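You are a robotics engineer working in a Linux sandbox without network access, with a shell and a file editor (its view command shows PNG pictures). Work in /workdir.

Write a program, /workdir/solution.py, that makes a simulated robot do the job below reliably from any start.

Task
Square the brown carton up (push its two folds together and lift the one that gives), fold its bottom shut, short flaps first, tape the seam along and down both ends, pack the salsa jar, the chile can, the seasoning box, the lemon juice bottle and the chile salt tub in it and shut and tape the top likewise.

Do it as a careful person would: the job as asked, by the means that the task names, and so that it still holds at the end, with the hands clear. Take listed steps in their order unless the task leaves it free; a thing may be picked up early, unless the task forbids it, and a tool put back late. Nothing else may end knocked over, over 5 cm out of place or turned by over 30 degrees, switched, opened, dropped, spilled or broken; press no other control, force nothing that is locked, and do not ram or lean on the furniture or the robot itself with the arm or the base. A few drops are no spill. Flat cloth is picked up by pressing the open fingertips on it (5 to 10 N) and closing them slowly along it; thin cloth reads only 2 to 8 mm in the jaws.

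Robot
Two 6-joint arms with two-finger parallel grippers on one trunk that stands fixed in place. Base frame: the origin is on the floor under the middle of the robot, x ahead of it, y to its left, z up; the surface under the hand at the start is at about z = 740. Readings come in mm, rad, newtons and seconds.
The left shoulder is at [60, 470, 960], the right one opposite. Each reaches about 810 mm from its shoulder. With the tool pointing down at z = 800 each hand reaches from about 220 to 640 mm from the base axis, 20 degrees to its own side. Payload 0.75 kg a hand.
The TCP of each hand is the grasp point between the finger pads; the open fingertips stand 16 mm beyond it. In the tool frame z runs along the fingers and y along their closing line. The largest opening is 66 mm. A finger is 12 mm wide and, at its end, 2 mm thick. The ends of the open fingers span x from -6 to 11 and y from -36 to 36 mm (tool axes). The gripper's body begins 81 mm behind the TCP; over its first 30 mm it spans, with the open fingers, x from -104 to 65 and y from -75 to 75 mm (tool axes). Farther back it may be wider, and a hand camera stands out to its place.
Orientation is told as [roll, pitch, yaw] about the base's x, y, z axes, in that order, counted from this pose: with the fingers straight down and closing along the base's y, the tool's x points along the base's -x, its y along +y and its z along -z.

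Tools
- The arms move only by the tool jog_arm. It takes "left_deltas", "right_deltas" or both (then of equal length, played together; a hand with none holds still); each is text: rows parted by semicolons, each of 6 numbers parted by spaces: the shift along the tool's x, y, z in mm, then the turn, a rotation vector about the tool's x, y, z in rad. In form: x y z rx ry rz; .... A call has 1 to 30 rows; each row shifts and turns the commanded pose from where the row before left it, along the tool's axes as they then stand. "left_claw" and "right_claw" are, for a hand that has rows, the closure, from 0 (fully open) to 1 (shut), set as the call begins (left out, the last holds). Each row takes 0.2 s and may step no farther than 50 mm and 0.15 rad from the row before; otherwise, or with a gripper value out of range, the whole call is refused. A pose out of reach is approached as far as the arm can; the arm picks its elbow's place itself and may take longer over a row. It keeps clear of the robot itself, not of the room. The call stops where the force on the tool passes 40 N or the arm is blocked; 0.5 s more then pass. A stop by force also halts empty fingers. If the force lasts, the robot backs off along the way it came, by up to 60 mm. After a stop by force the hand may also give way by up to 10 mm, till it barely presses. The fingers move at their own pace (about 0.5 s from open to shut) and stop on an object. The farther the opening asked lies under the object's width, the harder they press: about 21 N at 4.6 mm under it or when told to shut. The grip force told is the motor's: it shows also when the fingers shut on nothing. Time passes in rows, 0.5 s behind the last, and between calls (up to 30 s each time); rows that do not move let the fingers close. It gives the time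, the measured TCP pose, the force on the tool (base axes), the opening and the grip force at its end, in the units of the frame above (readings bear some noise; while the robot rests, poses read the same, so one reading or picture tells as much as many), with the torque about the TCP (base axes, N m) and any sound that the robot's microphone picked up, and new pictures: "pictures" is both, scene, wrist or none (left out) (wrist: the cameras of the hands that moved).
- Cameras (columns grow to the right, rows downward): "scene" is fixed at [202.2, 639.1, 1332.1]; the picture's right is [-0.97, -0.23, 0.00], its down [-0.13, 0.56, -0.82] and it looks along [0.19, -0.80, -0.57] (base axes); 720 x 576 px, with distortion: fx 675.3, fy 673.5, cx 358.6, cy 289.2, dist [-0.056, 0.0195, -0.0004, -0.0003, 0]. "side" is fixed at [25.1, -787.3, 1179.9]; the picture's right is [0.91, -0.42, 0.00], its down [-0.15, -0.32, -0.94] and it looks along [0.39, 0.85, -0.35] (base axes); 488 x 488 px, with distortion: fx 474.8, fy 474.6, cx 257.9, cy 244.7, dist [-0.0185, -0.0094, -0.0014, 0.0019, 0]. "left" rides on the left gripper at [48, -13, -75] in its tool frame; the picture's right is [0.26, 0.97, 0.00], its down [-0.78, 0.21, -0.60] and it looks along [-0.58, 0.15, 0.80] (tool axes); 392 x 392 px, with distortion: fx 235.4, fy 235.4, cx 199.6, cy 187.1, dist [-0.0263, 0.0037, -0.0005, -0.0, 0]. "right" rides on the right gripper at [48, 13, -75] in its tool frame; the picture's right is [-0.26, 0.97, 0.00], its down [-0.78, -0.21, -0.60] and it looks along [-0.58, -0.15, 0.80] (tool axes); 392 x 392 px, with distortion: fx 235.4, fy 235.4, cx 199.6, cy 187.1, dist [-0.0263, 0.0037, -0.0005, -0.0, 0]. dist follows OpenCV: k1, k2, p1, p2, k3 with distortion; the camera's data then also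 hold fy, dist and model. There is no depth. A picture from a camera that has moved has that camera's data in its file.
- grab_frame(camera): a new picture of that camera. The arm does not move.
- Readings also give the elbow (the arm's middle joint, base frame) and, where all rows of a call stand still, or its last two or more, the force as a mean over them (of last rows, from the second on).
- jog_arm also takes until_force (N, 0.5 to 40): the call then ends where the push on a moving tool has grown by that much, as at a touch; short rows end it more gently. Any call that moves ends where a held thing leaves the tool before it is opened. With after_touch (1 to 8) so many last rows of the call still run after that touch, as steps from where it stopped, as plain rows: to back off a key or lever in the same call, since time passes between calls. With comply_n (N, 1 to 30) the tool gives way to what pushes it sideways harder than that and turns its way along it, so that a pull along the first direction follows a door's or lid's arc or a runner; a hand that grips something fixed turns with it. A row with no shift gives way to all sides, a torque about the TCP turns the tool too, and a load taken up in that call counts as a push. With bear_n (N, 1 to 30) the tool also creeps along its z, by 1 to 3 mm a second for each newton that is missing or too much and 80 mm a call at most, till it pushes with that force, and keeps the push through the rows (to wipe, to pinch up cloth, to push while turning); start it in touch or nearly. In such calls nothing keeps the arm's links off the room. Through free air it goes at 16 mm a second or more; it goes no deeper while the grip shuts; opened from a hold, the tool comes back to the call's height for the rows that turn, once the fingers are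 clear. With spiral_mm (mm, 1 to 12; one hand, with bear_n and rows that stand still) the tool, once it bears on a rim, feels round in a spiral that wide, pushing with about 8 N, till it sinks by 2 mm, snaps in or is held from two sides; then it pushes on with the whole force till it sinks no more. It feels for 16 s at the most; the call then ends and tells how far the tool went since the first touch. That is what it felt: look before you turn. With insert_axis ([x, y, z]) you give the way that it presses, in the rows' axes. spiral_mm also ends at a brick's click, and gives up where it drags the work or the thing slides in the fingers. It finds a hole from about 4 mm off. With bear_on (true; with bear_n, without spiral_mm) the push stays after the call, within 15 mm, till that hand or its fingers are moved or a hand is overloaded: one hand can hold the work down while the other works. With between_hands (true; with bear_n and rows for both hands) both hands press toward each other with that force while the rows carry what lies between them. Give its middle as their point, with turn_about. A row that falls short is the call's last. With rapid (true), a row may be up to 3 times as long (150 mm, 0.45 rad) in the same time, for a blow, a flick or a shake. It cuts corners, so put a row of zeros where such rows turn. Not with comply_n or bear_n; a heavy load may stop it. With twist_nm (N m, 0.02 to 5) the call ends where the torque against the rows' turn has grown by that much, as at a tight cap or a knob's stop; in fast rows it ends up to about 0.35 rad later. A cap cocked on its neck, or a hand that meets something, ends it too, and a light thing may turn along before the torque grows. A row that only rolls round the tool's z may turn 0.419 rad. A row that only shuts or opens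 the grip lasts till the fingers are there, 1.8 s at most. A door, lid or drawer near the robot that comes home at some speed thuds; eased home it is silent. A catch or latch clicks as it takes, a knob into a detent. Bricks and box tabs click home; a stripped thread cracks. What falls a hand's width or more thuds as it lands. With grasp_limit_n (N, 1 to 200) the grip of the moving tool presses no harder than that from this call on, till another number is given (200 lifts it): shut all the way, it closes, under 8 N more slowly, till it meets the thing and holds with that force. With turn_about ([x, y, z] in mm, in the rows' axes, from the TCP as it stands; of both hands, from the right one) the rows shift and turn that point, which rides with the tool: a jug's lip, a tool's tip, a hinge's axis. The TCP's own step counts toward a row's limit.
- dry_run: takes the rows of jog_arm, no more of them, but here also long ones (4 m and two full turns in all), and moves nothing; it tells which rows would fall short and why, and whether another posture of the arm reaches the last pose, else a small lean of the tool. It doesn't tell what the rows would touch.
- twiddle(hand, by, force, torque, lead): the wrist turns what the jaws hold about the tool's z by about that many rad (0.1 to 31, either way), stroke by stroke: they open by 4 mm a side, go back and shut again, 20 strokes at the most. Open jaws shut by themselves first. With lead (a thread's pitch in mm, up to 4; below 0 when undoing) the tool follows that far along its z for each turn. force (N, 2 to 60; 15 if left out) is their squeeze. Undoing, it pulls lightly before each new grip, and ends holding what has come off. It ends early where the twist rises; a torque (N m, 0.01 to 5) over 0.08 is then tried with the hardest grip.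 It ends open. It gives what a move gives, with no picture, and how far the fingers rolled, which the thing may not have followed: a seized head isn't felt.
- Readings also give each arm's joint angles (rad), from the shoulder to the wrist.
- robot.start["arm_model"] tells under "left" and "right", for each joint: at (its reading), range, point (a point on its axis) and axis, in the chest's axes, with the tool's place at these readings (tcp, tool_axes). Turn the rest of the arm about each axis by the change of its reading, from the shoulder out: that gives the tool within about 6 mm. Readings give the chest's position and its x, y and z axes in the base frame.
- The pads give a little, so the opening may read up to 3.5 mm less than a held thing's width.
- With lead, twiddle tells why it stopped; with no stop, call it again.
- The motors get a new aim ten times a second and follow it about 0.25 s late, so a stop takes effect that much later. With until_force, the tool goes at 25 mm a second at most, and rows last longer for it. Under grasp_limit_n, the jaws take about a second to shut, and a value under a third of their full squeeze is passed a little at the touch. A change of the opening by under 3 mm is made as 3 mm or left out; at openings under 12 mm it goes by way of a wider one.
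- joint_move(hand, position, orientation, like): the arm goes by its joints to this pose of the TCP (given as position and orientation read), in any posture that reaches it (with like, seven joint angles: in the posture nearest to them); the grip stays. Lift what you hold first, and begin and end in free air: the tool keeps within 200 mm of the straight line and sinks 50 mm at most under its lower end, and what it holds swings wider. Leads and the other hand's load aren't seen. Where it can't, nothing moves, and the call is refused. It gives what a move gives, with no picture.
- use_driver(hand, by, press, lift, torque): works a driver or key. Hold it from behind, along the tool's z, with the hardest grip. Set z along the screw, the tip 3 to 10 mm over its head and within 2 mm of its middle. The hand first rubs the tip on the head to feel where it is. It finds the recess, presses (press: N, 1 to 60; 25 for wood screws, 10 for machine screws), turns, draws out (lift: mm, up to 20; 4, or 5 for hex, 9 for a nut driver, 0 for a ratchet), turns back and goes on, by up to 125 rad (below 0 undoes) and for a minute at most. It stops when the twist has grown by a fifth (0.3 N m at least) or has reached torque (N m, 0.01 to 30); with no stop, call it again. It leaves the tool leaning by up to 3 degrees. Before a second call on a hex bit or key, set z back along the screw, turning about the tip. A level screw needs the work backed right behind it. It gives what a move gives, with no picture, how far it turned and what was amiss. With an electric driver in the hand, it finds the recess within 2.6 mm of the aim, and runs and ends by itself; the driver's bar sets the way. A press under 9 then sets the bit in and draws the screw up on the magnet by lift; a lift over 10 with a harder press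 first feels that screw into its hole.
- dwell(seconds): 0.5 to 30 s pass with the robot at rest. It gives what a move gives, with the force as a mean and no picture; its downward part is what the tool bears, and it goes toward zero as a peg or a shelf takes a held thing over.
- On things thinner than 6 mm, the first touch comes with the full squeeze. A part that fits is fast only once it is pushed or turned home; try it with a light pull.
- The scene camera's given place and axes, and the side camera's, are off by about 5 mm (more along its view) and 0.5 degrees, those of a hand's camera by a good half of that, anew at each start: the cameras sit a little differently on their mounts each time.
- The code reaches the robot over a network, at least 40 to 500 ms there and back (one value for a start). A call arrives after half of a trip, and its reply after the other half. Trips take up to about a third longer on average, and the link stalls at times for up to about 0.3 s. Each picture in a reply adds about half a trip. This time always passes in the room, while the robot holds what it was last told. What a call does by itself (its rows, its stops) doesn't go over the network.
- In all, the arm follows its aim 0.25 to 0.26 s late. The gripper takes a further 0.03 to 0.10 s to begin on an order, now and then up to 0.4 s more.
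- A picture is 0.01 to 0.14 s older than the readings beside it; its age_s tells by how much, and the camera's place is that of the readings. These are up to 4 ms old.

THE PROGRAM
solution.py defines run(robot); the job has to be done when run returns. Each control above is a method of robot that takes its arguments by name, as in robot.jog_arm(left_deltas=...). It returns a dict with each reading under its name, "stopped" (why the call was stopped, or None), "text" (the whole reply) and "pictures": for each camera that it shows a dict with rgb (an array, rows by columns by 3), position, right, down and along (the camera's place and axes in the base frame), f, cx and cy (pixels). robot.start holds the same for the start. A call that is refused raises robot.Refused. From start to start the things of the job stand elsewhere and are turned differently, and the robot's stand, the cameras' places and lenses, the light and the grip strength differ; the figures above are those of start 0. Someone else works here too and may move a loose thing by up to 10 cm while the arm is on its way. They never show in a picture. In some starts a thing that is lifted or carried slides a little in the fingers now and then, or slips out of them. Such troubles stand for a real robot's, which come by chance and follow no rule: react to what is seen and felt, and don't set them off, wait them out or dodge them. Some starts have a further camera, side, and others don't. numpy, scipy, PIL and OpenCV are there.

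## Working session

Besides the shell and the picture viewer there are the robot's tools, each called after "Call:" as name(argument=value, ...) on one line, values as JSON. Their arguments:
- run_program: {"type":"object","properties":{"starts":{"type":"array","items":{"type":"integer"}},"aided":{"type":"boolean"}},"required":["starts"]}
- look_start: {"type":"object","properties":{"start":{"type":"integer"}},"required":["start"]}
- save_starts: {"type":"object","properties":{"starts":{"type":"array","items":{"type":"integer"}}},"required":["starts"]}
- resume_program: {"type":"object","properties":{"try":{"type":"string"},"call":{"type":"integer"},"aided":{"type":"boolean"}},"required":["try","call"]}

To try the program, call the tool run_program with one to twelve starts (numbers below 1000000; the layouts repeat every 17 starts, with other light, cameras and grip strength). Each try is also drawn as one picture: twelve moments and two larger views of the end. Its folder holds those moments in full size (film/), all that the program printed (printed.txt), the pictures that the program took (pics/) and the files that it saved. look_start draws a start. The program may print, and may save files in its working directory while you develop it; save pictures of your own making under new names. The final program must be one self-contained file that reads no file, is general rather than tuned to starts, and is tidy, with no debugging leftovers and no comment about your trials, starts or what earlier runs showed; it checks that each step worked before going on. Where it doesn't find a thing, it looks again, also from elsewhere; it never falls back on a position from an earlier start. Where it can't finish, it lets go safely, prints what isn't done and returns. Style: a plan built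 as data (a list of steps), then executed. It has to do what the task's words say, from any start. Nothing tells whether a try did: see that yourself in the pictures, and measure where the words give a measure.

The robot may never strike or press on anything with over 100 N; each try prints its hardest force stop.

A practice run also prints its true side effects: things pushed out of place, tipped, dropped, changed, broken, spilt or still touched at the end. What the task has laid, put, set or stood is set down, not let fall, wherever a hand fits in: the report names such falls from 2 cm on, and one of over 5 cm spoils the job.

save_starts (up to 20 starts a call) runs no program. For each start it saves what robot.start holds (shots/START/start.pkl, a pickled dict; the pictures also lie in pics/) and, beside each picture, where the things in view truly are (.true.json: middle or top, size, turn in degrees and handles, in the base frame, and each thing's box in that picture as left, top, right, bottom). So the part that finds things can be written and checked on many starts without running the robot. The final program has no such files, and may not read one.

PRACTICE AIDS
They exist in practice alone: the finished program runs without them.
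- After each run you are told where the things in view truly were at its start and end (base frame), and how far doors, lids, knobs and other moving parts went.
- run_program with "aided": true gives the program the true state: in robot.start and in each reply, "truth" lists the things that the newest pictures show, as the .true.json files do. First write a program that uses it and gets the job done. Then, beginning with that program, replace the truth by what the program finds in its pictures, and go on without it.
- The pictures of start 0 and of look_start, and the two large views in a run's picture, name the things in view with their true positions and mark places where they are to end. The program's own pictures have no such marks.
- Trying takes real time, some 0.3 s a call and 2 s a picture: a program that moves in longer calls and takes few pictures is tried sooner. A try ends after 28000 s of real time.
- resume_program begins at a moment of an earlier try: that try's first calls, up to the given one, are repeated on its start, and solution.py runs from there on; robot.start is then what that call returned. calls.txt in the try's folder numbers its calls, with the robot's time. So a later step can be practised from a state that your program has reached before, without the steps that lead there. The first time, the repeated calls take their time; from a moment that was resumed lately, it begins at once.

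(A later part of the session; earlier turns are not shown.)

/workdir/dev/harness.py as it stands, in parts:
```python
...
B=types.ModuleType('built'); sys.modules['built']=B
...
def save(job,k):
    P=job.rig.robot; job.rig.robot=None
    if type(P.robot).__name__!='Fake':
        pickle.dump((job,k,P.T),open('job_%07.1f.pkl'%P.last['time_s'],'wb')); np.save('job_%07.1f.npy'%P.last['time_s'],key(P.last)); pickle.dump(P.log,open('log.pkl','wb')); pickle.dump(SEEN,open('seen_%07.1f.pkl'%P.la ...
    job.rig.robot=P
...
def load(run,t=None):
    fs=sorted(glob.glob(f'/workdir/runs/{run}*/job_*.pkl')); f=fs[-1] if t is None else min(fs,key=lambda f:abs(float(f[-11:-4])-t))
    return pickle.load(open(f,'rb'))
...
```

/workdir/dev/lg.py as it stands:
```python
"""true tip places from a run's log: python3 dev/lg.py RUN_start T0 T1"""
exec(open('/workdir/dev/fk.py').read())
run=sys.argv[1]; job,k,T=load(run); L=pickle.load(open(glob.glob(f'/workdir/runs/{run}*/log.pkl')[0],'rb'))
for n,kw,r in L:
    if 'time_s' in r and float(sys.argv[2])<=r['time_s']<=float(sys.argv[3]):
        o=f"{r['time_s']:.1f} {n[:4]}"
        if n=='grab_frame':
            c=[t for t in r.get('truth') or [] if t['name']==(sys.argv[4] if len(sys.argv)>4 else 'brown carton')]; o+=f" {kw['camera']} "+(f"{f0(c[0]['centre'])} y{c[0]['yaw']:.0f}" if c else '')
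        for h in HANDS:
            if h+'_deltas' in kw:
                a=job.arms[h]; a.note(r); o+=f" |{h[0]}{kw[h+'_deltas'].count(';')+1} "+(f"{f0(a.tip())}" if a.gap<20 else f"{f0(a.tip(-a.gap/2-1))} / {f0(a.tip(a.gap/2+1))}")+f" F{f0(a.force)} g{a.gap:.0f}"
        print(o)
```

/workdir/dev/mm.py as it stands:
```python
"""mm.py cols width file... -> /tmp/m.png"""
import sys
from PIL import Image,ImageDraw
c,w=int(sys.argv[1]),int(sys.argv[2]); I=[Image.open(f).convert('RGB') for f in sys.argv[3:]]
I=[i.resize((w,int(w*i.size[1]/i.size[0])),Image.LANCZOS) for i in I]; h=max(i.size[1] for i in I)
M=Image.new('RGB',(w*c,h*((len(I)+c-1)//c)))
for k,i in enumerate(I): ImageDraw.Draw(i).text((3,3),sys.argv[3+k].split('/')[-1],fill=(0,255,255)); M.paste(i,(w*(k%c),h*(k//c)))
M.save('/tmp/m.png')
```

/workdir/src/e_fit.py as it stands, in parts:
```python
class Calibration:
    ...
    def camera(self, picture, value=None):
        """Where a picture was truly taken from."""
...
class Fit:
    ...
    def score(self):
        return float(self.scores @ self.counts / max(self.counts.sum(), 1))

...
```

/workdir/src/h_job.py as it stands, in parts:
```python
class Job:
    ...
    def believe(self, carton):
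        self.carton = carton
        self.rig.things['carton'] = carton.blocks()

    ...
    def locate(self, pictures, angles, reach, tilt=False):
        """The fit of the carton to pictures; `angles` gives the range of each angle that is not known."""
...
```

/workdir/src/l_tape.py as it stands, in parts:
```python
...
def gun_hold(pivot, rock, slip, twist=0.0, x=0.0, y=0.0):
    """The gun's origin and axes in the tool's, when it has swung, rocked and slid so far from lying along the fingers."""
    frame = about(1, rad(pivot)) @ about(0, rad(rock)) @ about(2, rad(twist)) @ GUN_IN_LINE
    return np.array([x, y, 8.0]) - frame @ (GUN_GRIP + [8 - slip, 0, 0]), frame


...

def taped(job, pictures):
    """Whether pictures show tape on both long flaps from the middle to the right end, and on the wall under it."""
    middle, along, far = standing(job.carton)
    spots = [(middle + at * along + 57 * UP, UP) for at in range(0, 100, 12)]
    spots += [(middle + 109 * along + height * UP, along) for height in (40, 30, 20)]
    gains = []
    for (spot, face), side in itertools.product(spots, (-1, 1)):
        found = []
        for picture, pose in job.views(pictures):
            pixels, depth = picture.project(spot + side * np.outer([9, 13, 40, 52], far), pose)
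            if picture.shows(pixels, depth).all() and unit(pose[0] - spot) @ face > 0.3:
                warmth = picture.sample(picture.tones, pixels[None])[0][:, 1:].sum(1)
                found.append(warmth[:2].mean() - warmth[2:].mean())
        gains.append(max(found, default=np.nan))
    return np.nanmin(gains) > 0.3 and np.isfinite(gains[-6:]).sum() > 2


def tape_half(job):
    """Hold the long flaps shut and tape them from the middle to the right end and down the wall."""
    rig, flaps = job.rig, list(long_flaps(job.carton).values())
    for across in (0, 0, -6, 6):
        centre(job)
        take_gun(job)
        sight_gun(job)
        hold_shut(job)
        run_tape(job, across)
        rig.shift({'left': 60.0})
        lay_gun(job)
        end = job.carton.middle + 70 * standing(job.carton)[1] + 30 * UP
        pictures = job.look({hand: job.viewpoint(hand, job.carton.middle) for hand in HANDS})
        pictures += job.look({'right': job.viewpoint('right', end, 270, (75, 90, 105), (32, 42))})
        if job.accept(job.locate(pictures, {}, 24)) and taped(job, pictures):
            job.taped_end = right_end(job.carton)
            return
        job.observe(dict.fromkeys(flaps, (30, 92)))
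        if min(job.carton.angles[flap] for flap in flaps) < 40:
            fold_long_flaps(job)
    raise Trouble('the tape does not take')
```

Call:
run_program(starts=[0,1,2,3], aided=true)

```text
start 0: the program ran to its end; ended at 705 s after 400 calls; force stops 0; side effects: kit salsa is still touched; kit chiles is still touched; kit mix is still touched; kit juice is still touched; picture: runs/104_start0/film.png
truly, at the start (base frame, mm): brown carton middle [344.0, -85.0, 742.0], turned -122.0 degrees; salsa jar middle [342.0, 190.0, 778.0], turned 100.0 degrees; brown carton inside top [304.0, -60.0, 813.0], turned -122.0 degrees; chile can middle [251.0, 164.0, 770.0], turned -148.0 degrees; seasoning box middle [386.0, 105.0, 779.0], turned 142.0 degrees; lemon juice bottle middle [493.0, 44.0, 782.0], turned 34.0 degrees; chile salt tub middle [582.0, -267.0, 781.0], turned -111.0 degrees; brown carton back top flap middle [346.0, -251.0, 751.0], turned to 0.0 degrees (shut 90.0, open 0.0); brown carton back wall middle [271.0, -204.0, 751.0], turned to 178.0 degrees (shut 90.0, open 0.0); brown carton right top flap middle [324.0, -279.0, 744.0], turned to -0.0 degrees (shut 90.0, open 0.0); brown carton front top flap middle [420.0, -132.0, 742.0], turned to 0.0 degrees (shut 90.0, open 0.0); brown carton right wall middle [252.0, -234.0, 744.0], turned to 2.0 degrees (shut 90.0, open 0.0); red tape gun middle [356.0, -383.0, 769.0], turned 5.0 degrees; brown carton left top flap middle [435.0, -100.0, 748.0], turned to 0.0 degrees (shut 90.0, open 0.0); brown carton left wall middle [363.0, -55.0, 748.0], turned to 2.0 degrees (shut 90.0, open 0.0); brown carton back bottom flap middle [195.0, -157.0, 751.0], turned to 0.0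 degrees (shut 90.0, open 0.0)
truly, at the end (base frame, mm): brown carton middle [386.0, 0.0, 864.0], turned 89.0 degrees; salsa jar middle [105.0, 300.0, 871.0], turned -20.0 degrees; brown carton inside top [314.0, 1.0, 911.0], turned 89.0 degrees; chile can middle [103.0, 195.0, 863.0], turned -178.0 degrees; seasoning box middle [16.0, 196.0, 872.0], turned 112.0 degrees; lemon juice bottle middle [-74.0, 194.0, 875.0], turned -146.0 degrees; chile salt tub middle [582.0, -267.0, 781.0], turned -111.0 degrees; brown carton right bottom flap middle [315.0, 74.0, 913.0], turned to 90.0 degrees (shut 90.0, open 0.0); brown carton back bottom flap middle [278.0, 4.0, 917.0], turned to 90.3 degrees (shut 90.0, open 0.0); brown carton front bottom flap middle [350.0, 1.0, 917.0], turned to 90.3 degrees (shut 90.0, open 0.0); brown carton right wall middle [316.0, 109.0, 864.0], turned to 88.9 degrees (shut 90.0, open 0.0); brown carton back wall middle [242.0, 5.0, 864.0], turned to 91.1 degrees (shut 90.0, open 0.0); brown carton left bottom flap middle [313.0, -69.0, 913.0], turned to 90.0 degrees (shut 90.0, open 0.0); red tape gun middle [443.0, -389.0, 767.0], turned -31.0 degrees; brown carton right top flap middle [316.0, 109.0, 779.0], turned to 0.0 degrees (shut 90.0, open 0.0); brown carton left wall middle [311.0, -104.0, 864.0], turned to 88.9 degrees (shut 90.0, open 0.0)
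truly, parts that move: brown carton back top flap turns from 90 (shut) to 0 (open) degrees: 0 at the start, -1 to 0.8 on the way, -1 at the end; brown carton back wall turns from 90 (shut) to 0 (open) degrees: 178 at the start, 45 to 178 on the way, 91.1 at the end; brown carton right top flap turns from 90 (shut) to 0 (open) degrees: -0 at the start, -0 to -0 on the way, 0 at the end; brown carton front top flap turns from 90 (shut) to 0 (open) degrees: 0 at the start, -1.1 to 2.5 on the way, -0 at the end; brown carton right wall turns from 90 (shut) to 0 (open) degrees: 2 at the start, 2 to 135 on the way, 88.9 at the end; brown carton left top flap turns from 90 (shut) to 0 (open) degrees: 0 at the start, 0 to 0.6 on the way, 0.2 at the end; brown carton left wall turns from 90 (shut) to 0 (open) degrees: 2 at the start, 2 to 135 on the way, 88.9 at the end; brown carton back bottom flap turns from 90 (shut) to 0 (open) degrees: 0 at the start, -11.7 to 90.3 on the way, 90.3 at the end
== 0 (42s) 42.3 t=42 C 344,-85,742 y-122 t0 a=2
   b 345,-87,742 y-122 a=2 
== 1 (0s) 42.3 t=42 C 344,-85,742 y-122 t0 a=2
== 2 (98s) 140.1 t=140 C 344,-85,742 y-122 t0 a=2
== 3 (27s) 166.7 t=167 C 314,96,742 y-88 t0 a=2
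   b 316,94,742 y-88 a=2 
== 4 (28s) 195.2 t=195 C 320,98,742 y-89 t0 a=14
   b 322,96,742 y-89 a=15 
== 5 (20s) 214.9 t=215 C 325,112,742 y-89 t0 a=39
   b 327,109,742 y-89 a=40 
== 6 (24s) 238.9 t=239 C 323,117,742 y-89 t0 a=81
   b 324,116,742 y-89 a=81 
== 7 (21s) 259.7 t=260 C 244,-17,864 y-90 t90 a=75
   b 244,-19,864 y-90 a=75 
== 8 (21s) 280.4 t=280 C 234,-33,864 y-88 t90 a=88 LB=84 RB=87
   b 232,-35,864 y-89 a=88 LB=83 RB=86
== 9 (18s) 298.8 t=299 C 232,-31,864 y-90 t90 a=89 BB=21 FB=21 LB=85 RB=87
   b 233,-32,864 y-90 a=88 BB=21 FB=20 LB=83 RB=86
== 10 (17s) 316.1 t=316 C 225,-28,864 y-93 t90 a=89 BB=45 FB=45 LB=87 RB=87
   b 224,-29,864 y-94 a=88 BB=45 FB=43 LB=83 RB=86
  not taped
== 11 (181s) 496.9 t=497 C 227,-28,864 y-93 t90 a=89 BB=90 FB=90 LB=90 RB=90
   b 227,-27,864 y-94 a=88 BB=90 FB=90 LB=91 RB=91
== 12 (38s) 534.8 t=535 C 382,1,864 y88 t90 a=89 BB=90 FB=90 LB=90 RB=90
   b 382,-1,864 y88 a=88 BB=90 FB=90 LB=91 RB=91
  not taped
  STOP 704.3 stopped in row 13 (right hand): the held thing left the tool; the commanded pose is now the measured one
FAILED 13 tape the other half of the bottom
l_tape:191, in tape_half / l_tape:91, in lay_gun / f_rig:173, in go / f_rig:140, in play /  built.Trouble: the arm was stopped: stopped in row 13 (right hand): the held thing left the tool; the commanded pose is now the me
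 t=704 C 386,0,864 y89 t90 a=89 BB=90 FB=90 LB=90 RB=90
   b 383,-2,864 y89 a=88 BB=90 FB=90 LB=91 RB=91

start 1: the program ran to its end; ended at 332 s after 226 calls; force stops 0; side effects: kit gun is still touched; kit salsa is still touched; kit chiles is still touched; picture: runs/104_start1/film.png
truly, at the start (base frame, mm): brown carton middle [409.0, -49.0, 742.0], turned -110.0 degrees; salsa jar middle [309.0, 146.0, 778.0], turned -176.0 degrees; brown carton inside top [365.0, -33.0, 813.0], turned -110.0 degrees; chile can middle [450.0, 123.0, 770.0], turned -90.0 degrees; seasoning box middle [581.0, -74.0, 779.0], turned 74.0 degrees; lemon juice bottle middle [585.0, 187.0, 782.0], turned 59.0 degrees; chile salt tub middle [597.0, -172.0, 781.0], turned 27.0 degrees; brown carton left bottom flap middle [341.0, 13.0, 748.0], turned to 0.0 degrees (shut 90.0, open 0.0); brown carton front bottom flap middle [325.0, -19.0, 742.0], turned to 0.0 degrees (shut 90.0, open 0.0); brown carton left wall middle [421.0, -16.0, 748.0], turned to 2.0 degrees (shut 90.0, open 0.0); brown carton back wall middle [361.0, -181.0, 751.0], turned to 178.0 degrees (shut 90.0, open 0.0); brown carton right wall middle [349.0, -214.0, 744.0], turned to 2.0 degrees (shut 90.0, open 0.0); brown carton back top flap middle [445.0, -211.0, 751.0], turned to 0.0 degrees (shut 90.0, open 0.0); brown carton right top flap middle [429.0, -243.0, 744.0], turned to -0.0 degrees (shut 90.0, open 0.0); brown carton back bottom flap middle [278.0, -151.0, 751.0], turned to 0.0 degrees (shut 90.0, open 0.0); brown carton right bottom flap middle [269.0, -185.0, 744.0], turned to -0.0 degrees (shut 90.0, open 0.0)
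truly, at the end (base frame, mm): brown carton middle [230.0, -27.0, 864.0], turned -95.0 degrees; salsa jar middle [113.0, 191.0, 871.0], turned 124.0 degrees; brown carton inside top [301.0, -34.0, 911.0], turned -95.0 degrees; chile can middle [25.0, 190.0, 863.0], turned 179.0 degrees; seasoning box middle [581.0, -74.0, 779.0], turned 74.0 degrees; lemon juice bottle middle [585.0, 187.0, 782.0], turned 59.0 degrees; chile salt tub middle [597.0, -172.0, 781.0], turned 27.0 degrees; brown carton left bottom flap middle [307.0, 36.0, 913.0], turned to 90.0 degrees (shut 90.0, open 0.0); brown carton front bottom flap middle [265.0, -30.0, 917.0], turned to 90.1 degrees (shut 90.0, open 0.0); brown carton back bottom flap middle [337.0, -40.0, 917.0], turned to 90.3 degrees (shut 90.0, open 0.0); brown carton left wall middle [311.0, 71.0, 864.0], turned to 89.0 degrees (shut 90.0, open 0.0); red tape gun middle [287.0, -246.0, 1126.0], turned 85.0 degrees; brown carton back wall middle [372.0, -43.0, 864.0], turned to 91.0 degrees (shut 90.0, open 0.0); brown carton right bottom flap middle [295.0, -106.0, 913.0], turned to 90.0 degrees (shut 90.0, open 0.0); brown carton left top flap middle [311.0, 71.0, 779.0], turned to 0.4 degrees (shut 90.0, open 0.0); brown carton right wall middle [291.0, -141.0, 864.0], turned to 89.0 degrees (shut 90.0, open 0.0)
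truly, parts that move: brown carton left bottom flap turns from 90 (shut) to 0 (open) degrees: 0 at the start, 0 to 155.4 on the way, 90 at the end; brown carton front bottom flap turns from 90 (shut) to 0 (open) degrees: 0 at the start, -1.5 to 90.3 on the way, 90.1 at the end; brown carton left wall turns from 90 (shut) to 0 (open) degrees: 2 at the start, 2 to 135 on the way, 89 at the end; brown carton back wall turns from 90 (shut) to 0 (open) degrees: 178 at the start, 45 to 178 on the way, 91 at the end; brown carton right wall turns from 90 (shut) to 0 (open) degrees: 2 at the start, 2 to 135 on the way, 89 at the end; brown carton back top flap turns from 90 (shut) to 0 (open) degrees: 0 at the start, 0 to 1.9 on the way, 0.8 at the end; brown carton right top flap turns from 90 (shut) to 0 (open) degrees: -0 at the start, -0 to -0 on the way, -0 at the end; brown carton back bottom flap turns from 90 (shut) to 0 (open) degrees: 0 at the start, -14.2 to 90.3 on the way, 90.3 at the end
== 0 (37s) 37.1 t=37 C 409,-49,742 y-110 t0 a=2
   b 400,-51,742 y-110 a=2 
== 1 (0s) 37.1 t=37 C 409,-49,742 y-110 t0 a=2
== 2 (44s) 81.4 t=81 C 409,-49,742 y-110 t0 a=2
== 3 (48s) 129.4 t=129 a=2
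   b 317,99,742 y-88 a=2 
== 4 (24s) 153.9 t=154 a=15
   b 321,100,742 y-89 a=16 
== 5 (18s) 172.1 t=172 a=42
   b 325,112,742 y-89 a=42 
== 6 (22s) 194.5 t=194 C 333,119,742 y-88 t0 a=82
   b 325,118,742 y-88 a=82 
== 7 (20s) 214.8 t=215 C 245,-27,864 y-90 t90 a=79
   b 236,-27,864 y-90 a=79 
== 8 (18s) 233.2 t=233 C 237,-38,864 y-89 t90 a=87 LB=82 RB=86
   b 227,-39,864 y-89 a=87 LB=81 RB=85
== 9 (18s) 250.7 t=251 C 236,-37,864 y-91 t90 a=89 BB=21 FB=21 LB=84 RB=86
   b 227,-35,864 y-92 a=87 BB=20 FB=20 LB=81 RB=85
== 10 (16s) 267.1 t=267 C 230,-32,864 y-94 t90 a=89 BB=45 FB=45 LB=87 RB=87
   b 222,-31,864 y-94 a=87 BB=45 FB=46 LB=81 RB=85
FAILED 11 tape half of the bottom
l_tape:191, in tape_half / l_tape:90, in lay_gun / f_rig:262, in travel / f_rig:256, in route /  built.Trouble: no free way for the right hand
 t=332 C 230,-27,864 y-95 t90 a=89 BB=90 FB=90 LB=90 RB=90
   b 221,-30,864 y-94 a=87 BB=90 FB=90 LB=91 RB=91

start 2: the program ran to its end; ended at 192 s after 128 calls; force stops 1, the hardest at 40 N; side effects: kit salsa is still touched; kit mix is still touched; picture: runs/104_start2/film.png
truly, at the start (base frame, mm): brown carton middle [353.0, 27.0, 742.0], turned -124.0 degrees; salsa jar middle [289.0, 231.0, 778.0], turned -88.0 degrees; brown carton inside top [314.0, 53.0, 813.0], turned -124.0 degrees; chile can middle [496.0, 304.0, 770.0], turned 64.0 degrees; seasoning box middle [411.0, 231.0, 779.0], turned 68.0 degrees; lemon juice bottle middle [545.0, -6.0, 782.0], turned -122.0 degrees; chile salt tub middle [498.0, -131.0, 781.0], turned -167.0 degrees; brown carton back top flap middle [348.0, -139.0, 751.0], turned to 0.0 degrees (shut 90.0, open 0.0); brown carton back wall middle [274.0, -89.0, 751.0],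 turned to 178.0 degrees (shut 90.0, open 0.0); brown carton front top flap middle [426.0, -23.0, 742.0], turned to 0.0 degrees (shut 90.0, open 0.0); brown carton right top flap middle [325.0, -166.0, 744.0], turned to -0.0 degrees (shut 90.0, open 0.0); brown carton left top flap middle [443.0, 8.0, 748.0], turned to 0.0 degrees (shut 90.0, open 0.0); brown carton left wall middle [372.0, 56.0, 748.0], turned to 2.0 degrees (shut 90.0, open 0.0); brown carton back bottom flap middle [201.0, -40.0, 751.0], turned to 0.0 degrees (shut 90.0, open 0.0); brown carton front bottom flap middle [279.0, 76.0, 742.0], turned to 0.0 degrees (shut 90.0, open 0.0); brown carton left bottom flap middle [302.0, 103.0, 748.0], turned to 0.0 degrees (shut 90.0, open 0.0)
truly, at the end (base frame, mm): brown carton middle [330.0, 163.0, 742.0], turned -93.0 degrees; salsa jar middle [106.0, 264.0, 871.0], turned -179.0 degrees; brown carton inside top [283.0, 166.0, 813.0], turned -93.0 degrees; chile can middle [496.0, 304.0, 770.0], turned 64.0 degrees; seasoning box middle [19.0, 194.0, 872.0], turned 129.0 degrees; lemon juice bottle middle [545.0, -6.0, 782.0], turned -122.0 degrees; chile salt tub middle [498.0, -131.0, 781.0], turned -167.0 degrees; brown carton left wall middle [334.0, 216.0, 791.0], turned to 40.7 degrees (shut 90.0, open 0.0); brown carton left top flap middle [418.0, 211.0, 791.0], turned to 0.4 degrees (shut 90.0, open 0.0); brown carton left bottom flap middle [249.0, 222.0, 791.0], turned to 0.0 degrees (shut 90.0, open 0.0); brown carton right wall middle [321.0, 4.0, 788.0], turned to 40.7 degrees (shut 90.0, open 0.0); brown carton front top flap middle [419.0, 158.0, 742.0], turned to 0.0 degrees (shut 90.0, open 0.0); brown carton front bottom flap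 middle [242.0, 169.0, 742.0], turned to 0.1 degrees (shut 90.0, open 0.0); brown carton back wall middle [324.0, 57.0, 837.0], turned to 139.3 degrees (shut 90.0, open 0.0); brown carton right bottom flap middle [236.0, 10.0, 788.0], turned to -0.0 degrees (shut 90.0, open 0.0); brown carton right top flap middle [406.0, -1.0, 788.0], turned to -0.0 degrees (shut 90.0, open 0.0)
truly, parts that move: brown carton back top flap turns from 90 (shut) to 0 (open) degrees: 0 at the start, 0 to 0 on the way, 0 at the end; brown carton back wall turns from 90 (shut) to 0 (open) degrees: 178 at the start, 82.8 to 178 on the way, 139.3 at the end; brown carton front top flap turns from 90 (shut) to 0 (open) degrees: 0 at the start, -0.2 to 0 on the way, 0 at the end; brown carton right top flap turns from 90 (shut) to 0 (open) degrees: -0 at the start, -0 to -0 on the way, -0 at the end; brown carton left top flap turns from 90 (shut) to 0 (open) degrees: 0 at the start, 0 to 0.6 on the way, 0.4 at the end; brown carton left wall turns from 90 (shut) to 0 (open) degrees: 2 at the start, 2 to 97.2 on the way, 40.7 at the end; brown carton back bottom flap turns from 90 (shut) to 0 (open) degrees: 0 at the start, 0 to 0 on the way, 0 at the end; brown carton front bottom flap turns from 90 (shut) to 0 (open) degrees: 0 at the start, 0 to 0.1 on the way, 0.1 at the end
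== 0 (42s) 42.0 t=42 C 353,27,742 y-124 t0 a=2
   b 348,26,742 y-124 a=2 
== 1 (0s) 42.0 t=42 C 353,27,742 y-124 t0 a=2
== 2 (51s) 92.8 t=93 C 353,27,742 y-124 t0 a=2
== 3 (42s) 135.2 t=135 C 320,146,742 y-92 t0 a=2
   b 316,145,742 y-92 a=2 
== 4 (29s) 164.4 t=164 C 326,149,742 y-93 t0 a=16
   b 322,149,742 y-93 a=16 
== 5 (20s) 184.9 t=185 C 330,163,742 y-93 t0 a=41
   b 326,163,742 y-93 a=41 
  STOP 192.0 stopped in row 4 (left hand): the force on the tool passed its limit at 40 N (the readings are from after the stop); the commanded pose is now the mea
FAILED 6 square the carton up
j_square:150, in square_up / j_square:116, in between_folds / f_rig:173, in go / f_rig:140, in play /  built.Trouble: the arm was stopped: stopped in row 4 (left hand): the force on the tool passed its limit at 40 N (the readings are
 t=192 C 330,163,742 y-93 t0 a=41
   b 326,163,742 y-93 a=41

start 3: the program ran to its end; ended at 177 s after 130 calls; force stops 1, the hardest at 48 N; side effects: kit salsa is still touched; kit mix is still touched; picture: runs/104_start3/film.png
truly, at the start (base frame, mm): brown carton middle [404.0, 55.0, 742.0], turned -89.0 degrees; salsa jar middle [427.0, 267.0, 778.0], turned -60.0 degrees; brown carton inside top [357.0, 54.0, 813.0], turned -89.0 degrees; chile can middle [629.0, 299.0, 770.0], turned -127.0 degrees; seasoning box middle [587.0, 184.0, 779.0], turned -15.0 degrees; lemon juice bottle middle [598.0, 68.0, 782.0], turned 70.0 degrees; chile salt tub middle [601.0, -116.0, 781.0], turned -91.0 degrees; brown carton back bottom flap middle [317.0, -87.0, 751.0], turned to 0.0 degrees (shut 90.0, open 0.0); brown carton right bottom flap middle [322.0, -122.0, 744.0], turned to -0.0 degrees (shut 90.0, open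 0.0); brown carton back wall middle [406.0, -85.0, 751.0], turned to 178.0 degrees (shut 90.0, open 0.0); brown carton front bottom flap middle [315.0, 53.0, 742.0], turned to 0.0 degrees (shut 90.0, open 0.0); brown carton right wall middle [407.0, -121.0, 744.0], turned to 2.0 degrees (shut 90.0, open 0.0); brown carton left bottom flap middle [318.0, 88.0, 748.0], turned to 0.0 degrees (shut 90.0, open 0.0); brown carton left wall middle [403.0, 90.0, 748.0], turned to 2.0 degrees (shut 90.0, open 0.0); brown carton back top flap middle [495.0, -84.0, 751.0], turned to 0.0 degrees (shut 90.0, open 0.0); red tape gun middle [406.0, -283.0, 769.0], turned 5.0 degrees
truly, at the end (base frame, mm): brown carton middle [323.0, 155.0, 742.0], turned -87.0 degrees; salsa jar middle [111.0, 262.0, 871.0], turned -92.0 degrees; brown carton inside top [276.0, 153.0, 813.0], turned -87.0 degrees; chile can middle [629.0, 299.0, 770.0], turned -127.0 degrees; seasoning box middle [17.0, 191.0, 872.0], turned 45.0 degrees; lemon juice bottle middle [598.0, 68.0, 782.0], turned 70.0 degrees; chile salt tub middle [601.0, -116.0, 781.0], turned -91.0 degrees; brown carton left wall middle [320.0, 208.0, 790.0], turned to 39.9 degrees (shut 90.0, open 0.0); brown carton left top flap middle [405.0, 212.0, 790.0], turned to 0.1 degrees (shut 90.0, open 0.0); brown carton left bottom flap middle [235.0, 203.0, 790.0], turned to 0.0 degrees (shut 90.0, open 0.0); brown carton right wall middle [332.0, -5.0, 787.0], turned to 39.9 degrees (shut 90.0, open 0.0); brown carton front top flap middle [412.0, 160.0, 742.0], turned to 0.0 degrees (shut 90.0, open 0.0); brown carton back wall middle [329.0, 48.0, 835.0], turned to 140.1 degrees (shut 90.0, open 0.0); brown carton front bottom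 flap middle [234.0, 150.0, 742.0], turned to 0.0 degrees (shut 90.0, open 0.0); brown carton right top flap middle [417.0, 0.0, 787.0], turned to 0.1 degrees (shut 90.0, open 0.0); brown carton right bottom flap middle [247.0, -9.0, 787.0], turned to -0.0 degrees (shut 90.0, open 0.0)
truly, parts that move: brown carton back bottom flap turns from 90 (shut) to 0 (open) degrees: 0 at the start, 0 to 0 on the way, 0 at the end; brown carton right bottom flap turns from 90 (shut) to 0 (open) degrees: -0 at the start, -0 to -0 on the way, -0 at the end; brown carton back wall turns from 90 (shut) to 0 (open) degrees: 178 at the start, 83.1 to 178 on the way, 140.1 at the end; brown carton front bottom flap turns from 90 (shut) to 0 (open) degrees: 0 at the start, 0 to 0 on the way, 0 at the end; brown carton right wall turns from 90 (shut) to 0 (open) degrees: 2 at the start, 2 to 96.9 on the way, 39.9 at the end; brown carton left bottom flap turns from 90 (shut) to 0 (open) degrees: 0 at the start, 0 to 0 on the way, 0 at the end; brown carton left wall turns from 90 (shut) to 0 (open) degrees: 2 at the start, 2 to 96.9 on the way, 39.9 at the end; brown carton back top flap turns from 90 (shut) to 0 (open) degrees: 0 at the start, 0 to 0 on the way, 0 at the end
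== 0 (38s) 37.8 t=38 C 404,55,742 y-89 t0 a=2
   b 402,55,742 y-89 a=2 
== 1 (0s) 37.8 t=38 C 404,55,742 y-89 t0 a=2
== 2 (50s) 87.5 t=88 C 404,55,742 y-89 t0 a=2
== 3 (40s) 128.0 t=128 C 318,141,742 y-87 t0 a=2
   b 315,139,742 y-86 a=2 
== 4 (25s) 153.4 t=153 C 321,144,742 y-87 t0 a=14
   b 318,142,742 y-86 a=15 
== 5 (18s) 171.6 t=172 C 323,155,742 y-87 t0 a=40
   b 321,154,742 y-86 a=40 
  STOP 176.9 stopped in row 3 (left hand): the force on the tool passed its limit at 48 N (the readings are from after the stop); the commanded pose is now the mea
FAILED 6 square the carton up
j_square:150, in square_up / j_square:116, in between_folds / f_rig:173, in go / f_rig:140, in play /  built.Trouble: the arm was stopped: stopped in row 3 (left hand): the force on the tool passed its limit at 48 N (the readings are
 t=177 C 323,155,742 y-87 t0 a=40
   b 321,154,742 y-86 a=40
```

```bash
cd /workdir && sed -n 108,120p src/j_square.py; timeout 100 python3 dev/lg.py 104_start3 87 128 | grep -v "^[0-9.]* jog_ |l[12] "; timeout 100 python3 dev/lg.py 104_start3 153 178;  timeout 100 python3 dev/lg.py 104_start2 185 193
```

```text
    Returns where the right wall's lower crease lies once the carton has slid to the stop.
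    """
    rig, (middle, along, _) = job.rig, front_wall(job.carton)
    stop = tip_at(middle - 120 * along + 5 * UP, leaning(along, 42, -along))
    ready = raised(contact(middle + 105 * along)['right'], (34 + back) * along)
    rig.travel({'left': raised(stop, 45.0), 'right': raised(ready, 8 * along + 30 * UP)}, claw={'left': 66, 'right': gap})
    if back:
        rig.go({'left': stop}, step=12)
        rig.go({'left': raised(stop, (back + 12) * along)}, step=8)
    rig.go({'left': raised(stop, (back + 12 * bool(back)) * along), 'right': ready}, step=12, push={'left': -6.0 * UP})
    crease = middle + ((job.arms['left'].tip() - middle) @ along + 215) * along
    rig.go(contact(crease), step=6)
    return crease
87.5 jog_ |l3 -37,190,951 / 11,141,950 F0,-2,-6 g66
89.8 jog_ |l8 357,104,994 / 359,39,1012 F-6,10,-2 g66 |r8 300,-167,952 / 340,-130,993 F-7,-5,-1 g66
94.2 jog_ |l17 400,126,781 F1,-2,4 g0 |r17 398,-37,772 F-8,-8,3 g0
95.8 jog_ |l4 396,128,748 F-3,4,14 g0 |r4 403,-35,752 F-11,-13,18 g0
98.8 jog_ |l12 307,208,748 F8,-4,4 g0 |r12 332,40,753 F-1,-14,15 g0
102.8 jog_ |l6 347,197,987 / 303,236,955 F-0,-1,-6 g66 |r6 324,-69,981 / 325,-7,1010 F-1,1,-6 g66
105.0 jog_ |l6 318,201,783 F2,0,3 g0 |r6 338,45,785 F2,2,3 g0
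106.1 jog_ |l3 313,204,748 F-5,6,18 g0 |r3 335,42,752 F-10,-18,20 g0
107.3 jog_ |l3 309,206,749 F6,-6,6 g0 |r3 326,44,753 F12,8,6 g0
111.1 jog_ |l6 344,201,986 / 299,240,953 F0,-2,-6 g66 |r6 316,-68,988 / 317,-7,1017 F3,4,-3 g66
113.3 jog_ |l6 319,206,784 F3,-1,4 g0 |r6 328,47,783 F-2,-2,4 g0
114.7 jog_ |l4 314,209,749 F-2,6,15 g0 |r4 327,49,752 F-2,-6,18 g0
116.0 jog_ |l3 311,208,749 F8,-3,7 g0 |r3 323,47,752 F10,10,6 g0
119.6 jog_ |l6 338,199,986 / 293,238,954 F1,-1,-7 g66 |r6 315,-65,983 / 317,-3,1012 F-0,0,-6 g66
121.8 jog_ |l6 320,205,779 F2,-1,4 g0 |r6 325,49,779 F1,1,4 g0
123.0 jog_ |l3 311,210,749 F-5,6,12 g0 |r3 324,47,752 F-4,-9,16 g0
124.2 jog_ |l3 307,210,749 F7,-4,3 g0 |r3 320,47,752 F10,10,4 g0
128.0 jog_ |l6 338,202,988 / 293,242,955 F-0,-0,-6 g66 |r6 319,-68,985 / 321,-7,1014 F3,3,-4 g66
153.4 jog_ |l5 375,194,999 / 412,233,958 F14,-7,-0 g66 |r5 313,-111,957 / 315,-58,999 F0,2,-7 g66
156.6 jog_ |l10 281,254,792 / 349,259,793 F7,-2,-7 g66 |r10 339,-137,798 F2,0,4 g0
158.0 jog_ |l4 279,261,746 / 346,266,747 F-9,7,18 g65 |r4 340,-122,767 F-6,-6,4 g0
160.2 jog_ |r8 335,-84,764 F-8,-13,4 g0
165.4 jog_ |r23 328,58,860 F-8,-16,-0 g0
168.6 jog_ |r13 333,-85,831 F9,10,-4 g0
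169.6 jog_ |l2 276,280,794 / 344,285,794 F6,-1,-8 g66
171.6 jog_ |l7 303,292,1000 / 347,248,1026 F1,-0,-8 g66 |r7 296,-68,1006 / 341,-28,1038 F1,2,-6 g66
174.4 jog_ |l7 283,269,794 / 350,273,795 F3,-1,4 g66 |r7 340,-122,853 / 336,-61,882 F0,-0,5 g66
175.8 jog_ |l4 282,270,746 / 350,276,747 F-7,8,18 g66
176.9 jog_ |l6 284,270,746 / 351,276,747 F0,-0,2 g66
188.9 jog_ |l10 299,287,789 / 367,284,789 F3,-1,4 g66 |r10 308,-123,856 / 312,-61,884 F1,0,5 g66
190.4 jog_ |l4 304,285,745 / 372,282,745 F-9,4,14 g66
192.0 jog_ |l7 308,278,745 / 376,277,745 F-2,-1,-0 g66
```

View /workdir/runs/104_start0/film.png

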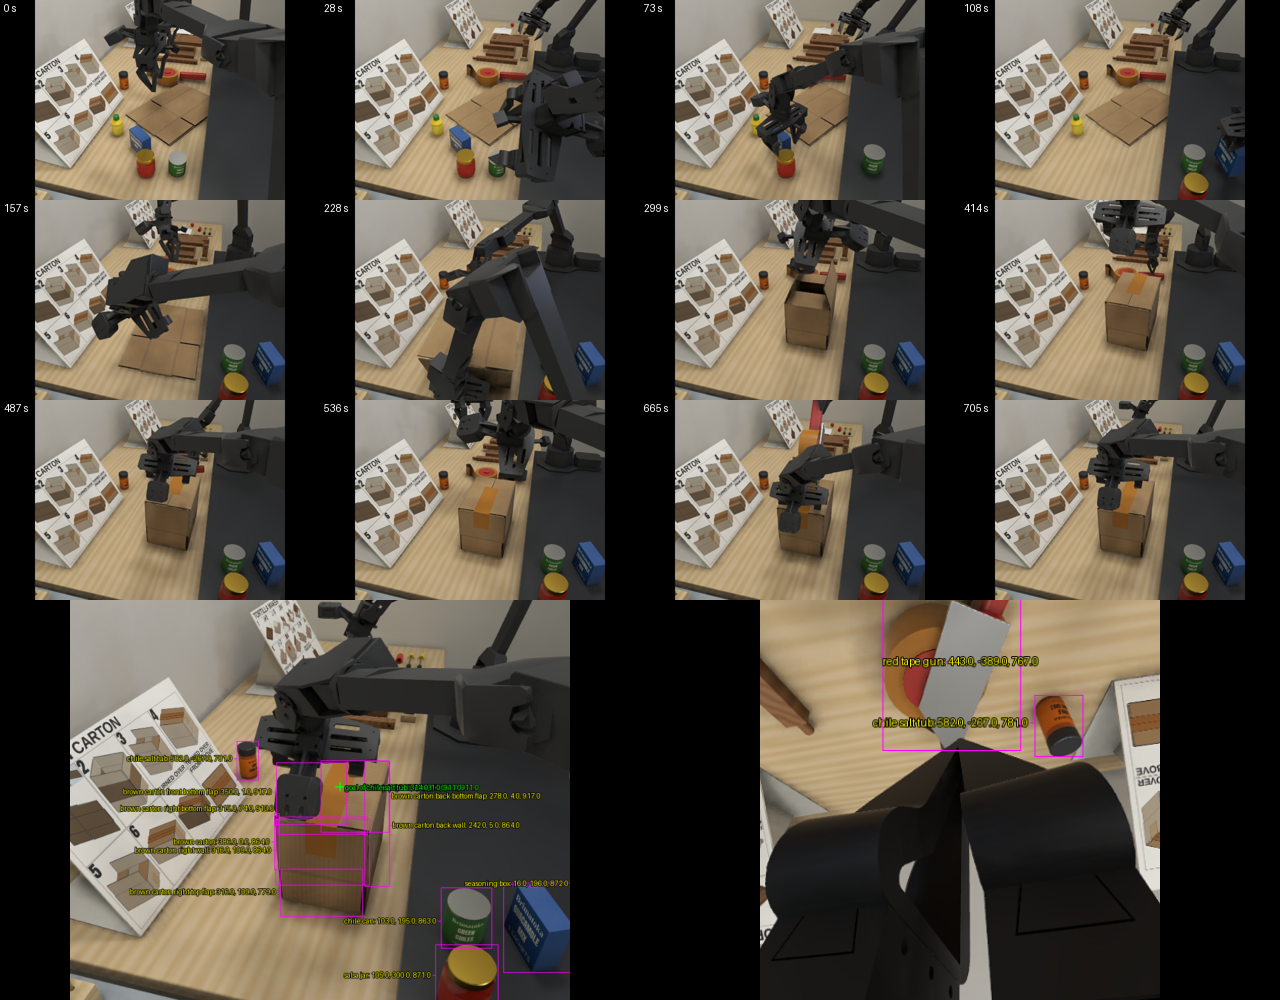

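```bash
cd /workdir && cat > dev/tp.py <<'E'
"""tape gains from saved pictures: python3 dev/tp.py RUN TIME T0 [T0...]"""
exec(open('/workdir/dev/fk.py').read())
from PIL import Image
run=sys.argv[1]; job,k,T=load(run,float(sys.argv[2])); S=[p for f in sorted(glob.glob(f'/workdir/runs/{run}*/seen_*.pkl')) for p in pickle.load(open(f,'rb')) if p.camera in HANDS]
if len(sys.argv)<4: print([(p.camera[0],int(p.time)) for p in S if p.time<float(sys.argv[2])+1][-24:])
src=open('/workdir/src/l_tape.py').read(); src=src[src.index('def taped'):src.index('def tape_half')].replace('    return np','    print(np.round(np.array(gains).reshape(-1,2).T*100)); return np'); exec(src,B.__dict__)
out=[]
for t in map(float,sys.argv[3:]):
    ps=[p for p in S if p.time<t+1][-3:]; fit=job.locate(ps,{},24); job.believe(fit.carton); print(t,'%.2f'%fit.score(),B.taped(job,ps)); out.append(np.hstack([p.rgb for p in ps]))
if out: Image.fromarray(np.vstack(out)).save('/tmp/m.png')
E
timeout 100 python3 dev/tp.py 104_start0 496.9; timeout 100 python3 dev/tp.py 104_start0 704.3; timeout 100 python3 dev/lg.py 104_start0 618 705 'red tape gun' | sed 's/|l[^|]*//' | awk 'NF>2' | cut -c1-100 | awk 'NR<12||NR>38'
```

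```text
[('l', 259), ('r', 259), ('l', 280), ('r', 280), ('l', 298), ('r', 298), ('l', 316), ('r', 316), ('r', 319), ('l', 341), ('l', 344), ('r', 400), ('l', 403), ('r', 403), ('r', 406), ('l', 408), ('r', 408), ('r', 411), ('l', 432), ('l', 435), ('r', 491), ('l', 494), ('r', 494), ('r', 496)]
[('r', 408), ('r', 411), ('l', 432), ('l', 435), ('r', 491), ('l', 494), ('r', 494), ('r', 496), ('l', 514), ('r', 514), ('l', 534), ('r', 534), ('r', 539), ('l', 558), ('l', 561), ('r', 618), ('l', 621), ('r', 621), ('r', 624), ('l', 627), ('r', 627), ('r', 631), ('l', 651), ('l', 655)]
618.9 jog_ |r3 271,-437,843 / 266,-369,844 F0,2,-7 g66
621.5 jog_ |r8 208,-148,1075 / 247,-112,1117 F-0,1,-4 g66
624.8 jog_ |r10 247,-229,1082 / 286,-274,1050 F5,2,3 g66
627.2 jog_ |r6 275,-150,1090 / 343,-154,1092 F-6,-4,-5 g66
631.1 jog_ |r11 247,-444,846 / 242,-377,846 F2,1,2 g66
632.8 jog_ |r3 276,-436,801 / 272,-368,801 F2,0,4 g66
633.7 jog_ |r1 273,-438,799 / 268,-370,799 F6,3,-6 g66
635.2 jog_ |r4 275,-436,751 / 270,-368,751 F1,-0,5 g66
636.9 jog_ |r3 273,-414,751 / 272,-390,751 F3,0,4 g22
641.4 jog_ |r19 369,-409,967 / 368,-385,967 F-9,-1,-8 g22
643.3 jog_ |r6 362,-410,1050 / 360,-386,1050 F3,0,-9 g22
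```

```bash
cd /workdir && timeout 100 python3 dev/tp.py 104_start0 496.9 406 496; cp /tmp/m.png /tmp/m1.png;  timeout 100 python3 dev/tp.py 104_start0 704.3 624; python3 dev/mm.py 1 1176 /tmp/m1.png /tmp/m.png >/dev/null; timeout 100 python3 dev/lg.py 104_start0 643 705 'red tape gun' | sed 's/|l[^|]*//' | awk 'NF>2' | cut -c1-100;  timeout 100 python3 dev/lg.py 104_start0 604 619 'red tape gun' | sed 's/|l[^|]*//' | awk 'NF>2' | cut -c1-100; python3 - <<'E'
exec(open('/workdir/dev/fk.py').read())
for r,t in (('104_start0',496.9),('104_start0',704.3),('104_start1',332),('102',1543),('101',1020)): print(r,load(r,t)[0].gun.seat)
E
```

```text
[[63. 63. 63. 65. 65. 64. 63. 63. 63.  0.  1.  5.]
 [57. 58. 58. 59. 60. 61. 61. 60. 62. -0. -0.  3.]]
406.0 0.60 False
[[63. 64. 64. 64. 64. 64. 64. 63. 63. 61. 58. 61.]
 [57. 58. 59. 59. 60. 61. 61. 61. 62. 61. 61. 58.]]
496.0 0.61 True
[[62. 64. 64. 65. 66. 67. 67. 65. 62.  1. -0.  3.]
 [65. 65. 66. 66. 66. 68. 68. 69. 67. -1. -0.  2.]]
624.0 0.59 False
643.3 jog_ |r6 362,-410,1050 / 360,-386,1050 F3,0,-9 g22
645.2 jog_ |r6 361,-410,1052 / 360,-386,1051 F4,1,-8 g22
646.5 jog_ |r3 361,-410,1052 / 360,-386,1051 F5,1,-6 g22
649.8 jog_ |r13 305,-226,1160 / 306,-210,1177 F9,4,2 g22
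664.0 jog_ |r7 296,-105,1149 / 296,-87,1164 F-6,-6,-11 g22
664.9 jog_ |r1 299,-104,1146 / 299,-85,1161 F-8,-7,-11 g22
666.8 jog_ |r6 297,-105,1112 / 297,-87,1127 F5,5,9 g22
667.7 jog_ |r1 296,-108,1109 / 296,-89,1124 F6,4,9 g22
669.8 jog_ |r7 295,-143,1104 / 295,-124,1120 F6,7,5 g23
672.3 jog_ |r9 298,-197,1099 / 298,-178,1116 F5,5,4 g23
675.4 jog_ |r11 298,-254,1085 / 298,-237,1103 F5,3,2 g23
676.9 jog_ |r4 299,-277,1085 / 298,-261,1104 F8,1,-0 g22
679.2 jog_ |r8 296,-313,1066 / 296,-300,1086 F-0,2,0 g22
681.8 jog_ |r9 295,-332,1018 / 295,-322,1039 F1,0,-1 g22
683.9 jog_ |r7 295,-309,988 / 295,-301,1014 F-1,-7,1 g25
684.8 jog_ |r1 295,-306,985 / 295,-298,1012 F1,-8,1 g26
686.1 jog_ |r3 294,-302,973 / 294,-294,1001 F-0,-6,1 g27
689.4 jog_ |r13 294,-259,1032 / 294,-243,1056 F3,-1,-9 g27
692.9 jog_ |r14 297,-204,1080 / 297,-181,1097 F-6,-8,-6 g27
696.2 jog_ |r13 294,-285,1170 / 294,-267,1189 F2,2,-8 g24
700.5 jog_ |r12 440,-404,1006 / 438,-381,1006 F0,-1,1 g22
704.3 jog_ |r13 390,-396,950 F-1,-0,2 g0
607.9 jog_ |r12 439,-404,1014 / 437,-380,1014 F0,-0,1 g22
611.2 jog_ |r13 387,-409,956 / 385,-385,956 F7,1,2 g22
614.9 jog_ |r15 272,-418,792 / 271,-394,792 F1,0,4 g22
616.5 jog_ |r4 269,-417,760 / 268,-393,760 F2,-0,3 g22
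617.6 jog_ |r1 271,-438,760 / 266,-370,761 F3,0,3 g66
618.9 jog_ |r3 271,-437,843 / 266,-369,844 F0,2,-7 g66
104_start0 [ -7.3   7.8  11.4   1.1 -11.1   2.8]
104_start0 [  1.    7.8   4.7   1.  -11.7   3.2]
104_start1 [ 3.1  7.8 18.7 -0.9 -5.4  5. ]
102 [ 0.1  7.8 10.1  1.1 -9.5  1.3]
101 [ 2.8  7.8 20.2  1.1 -2.1  1.4]
```

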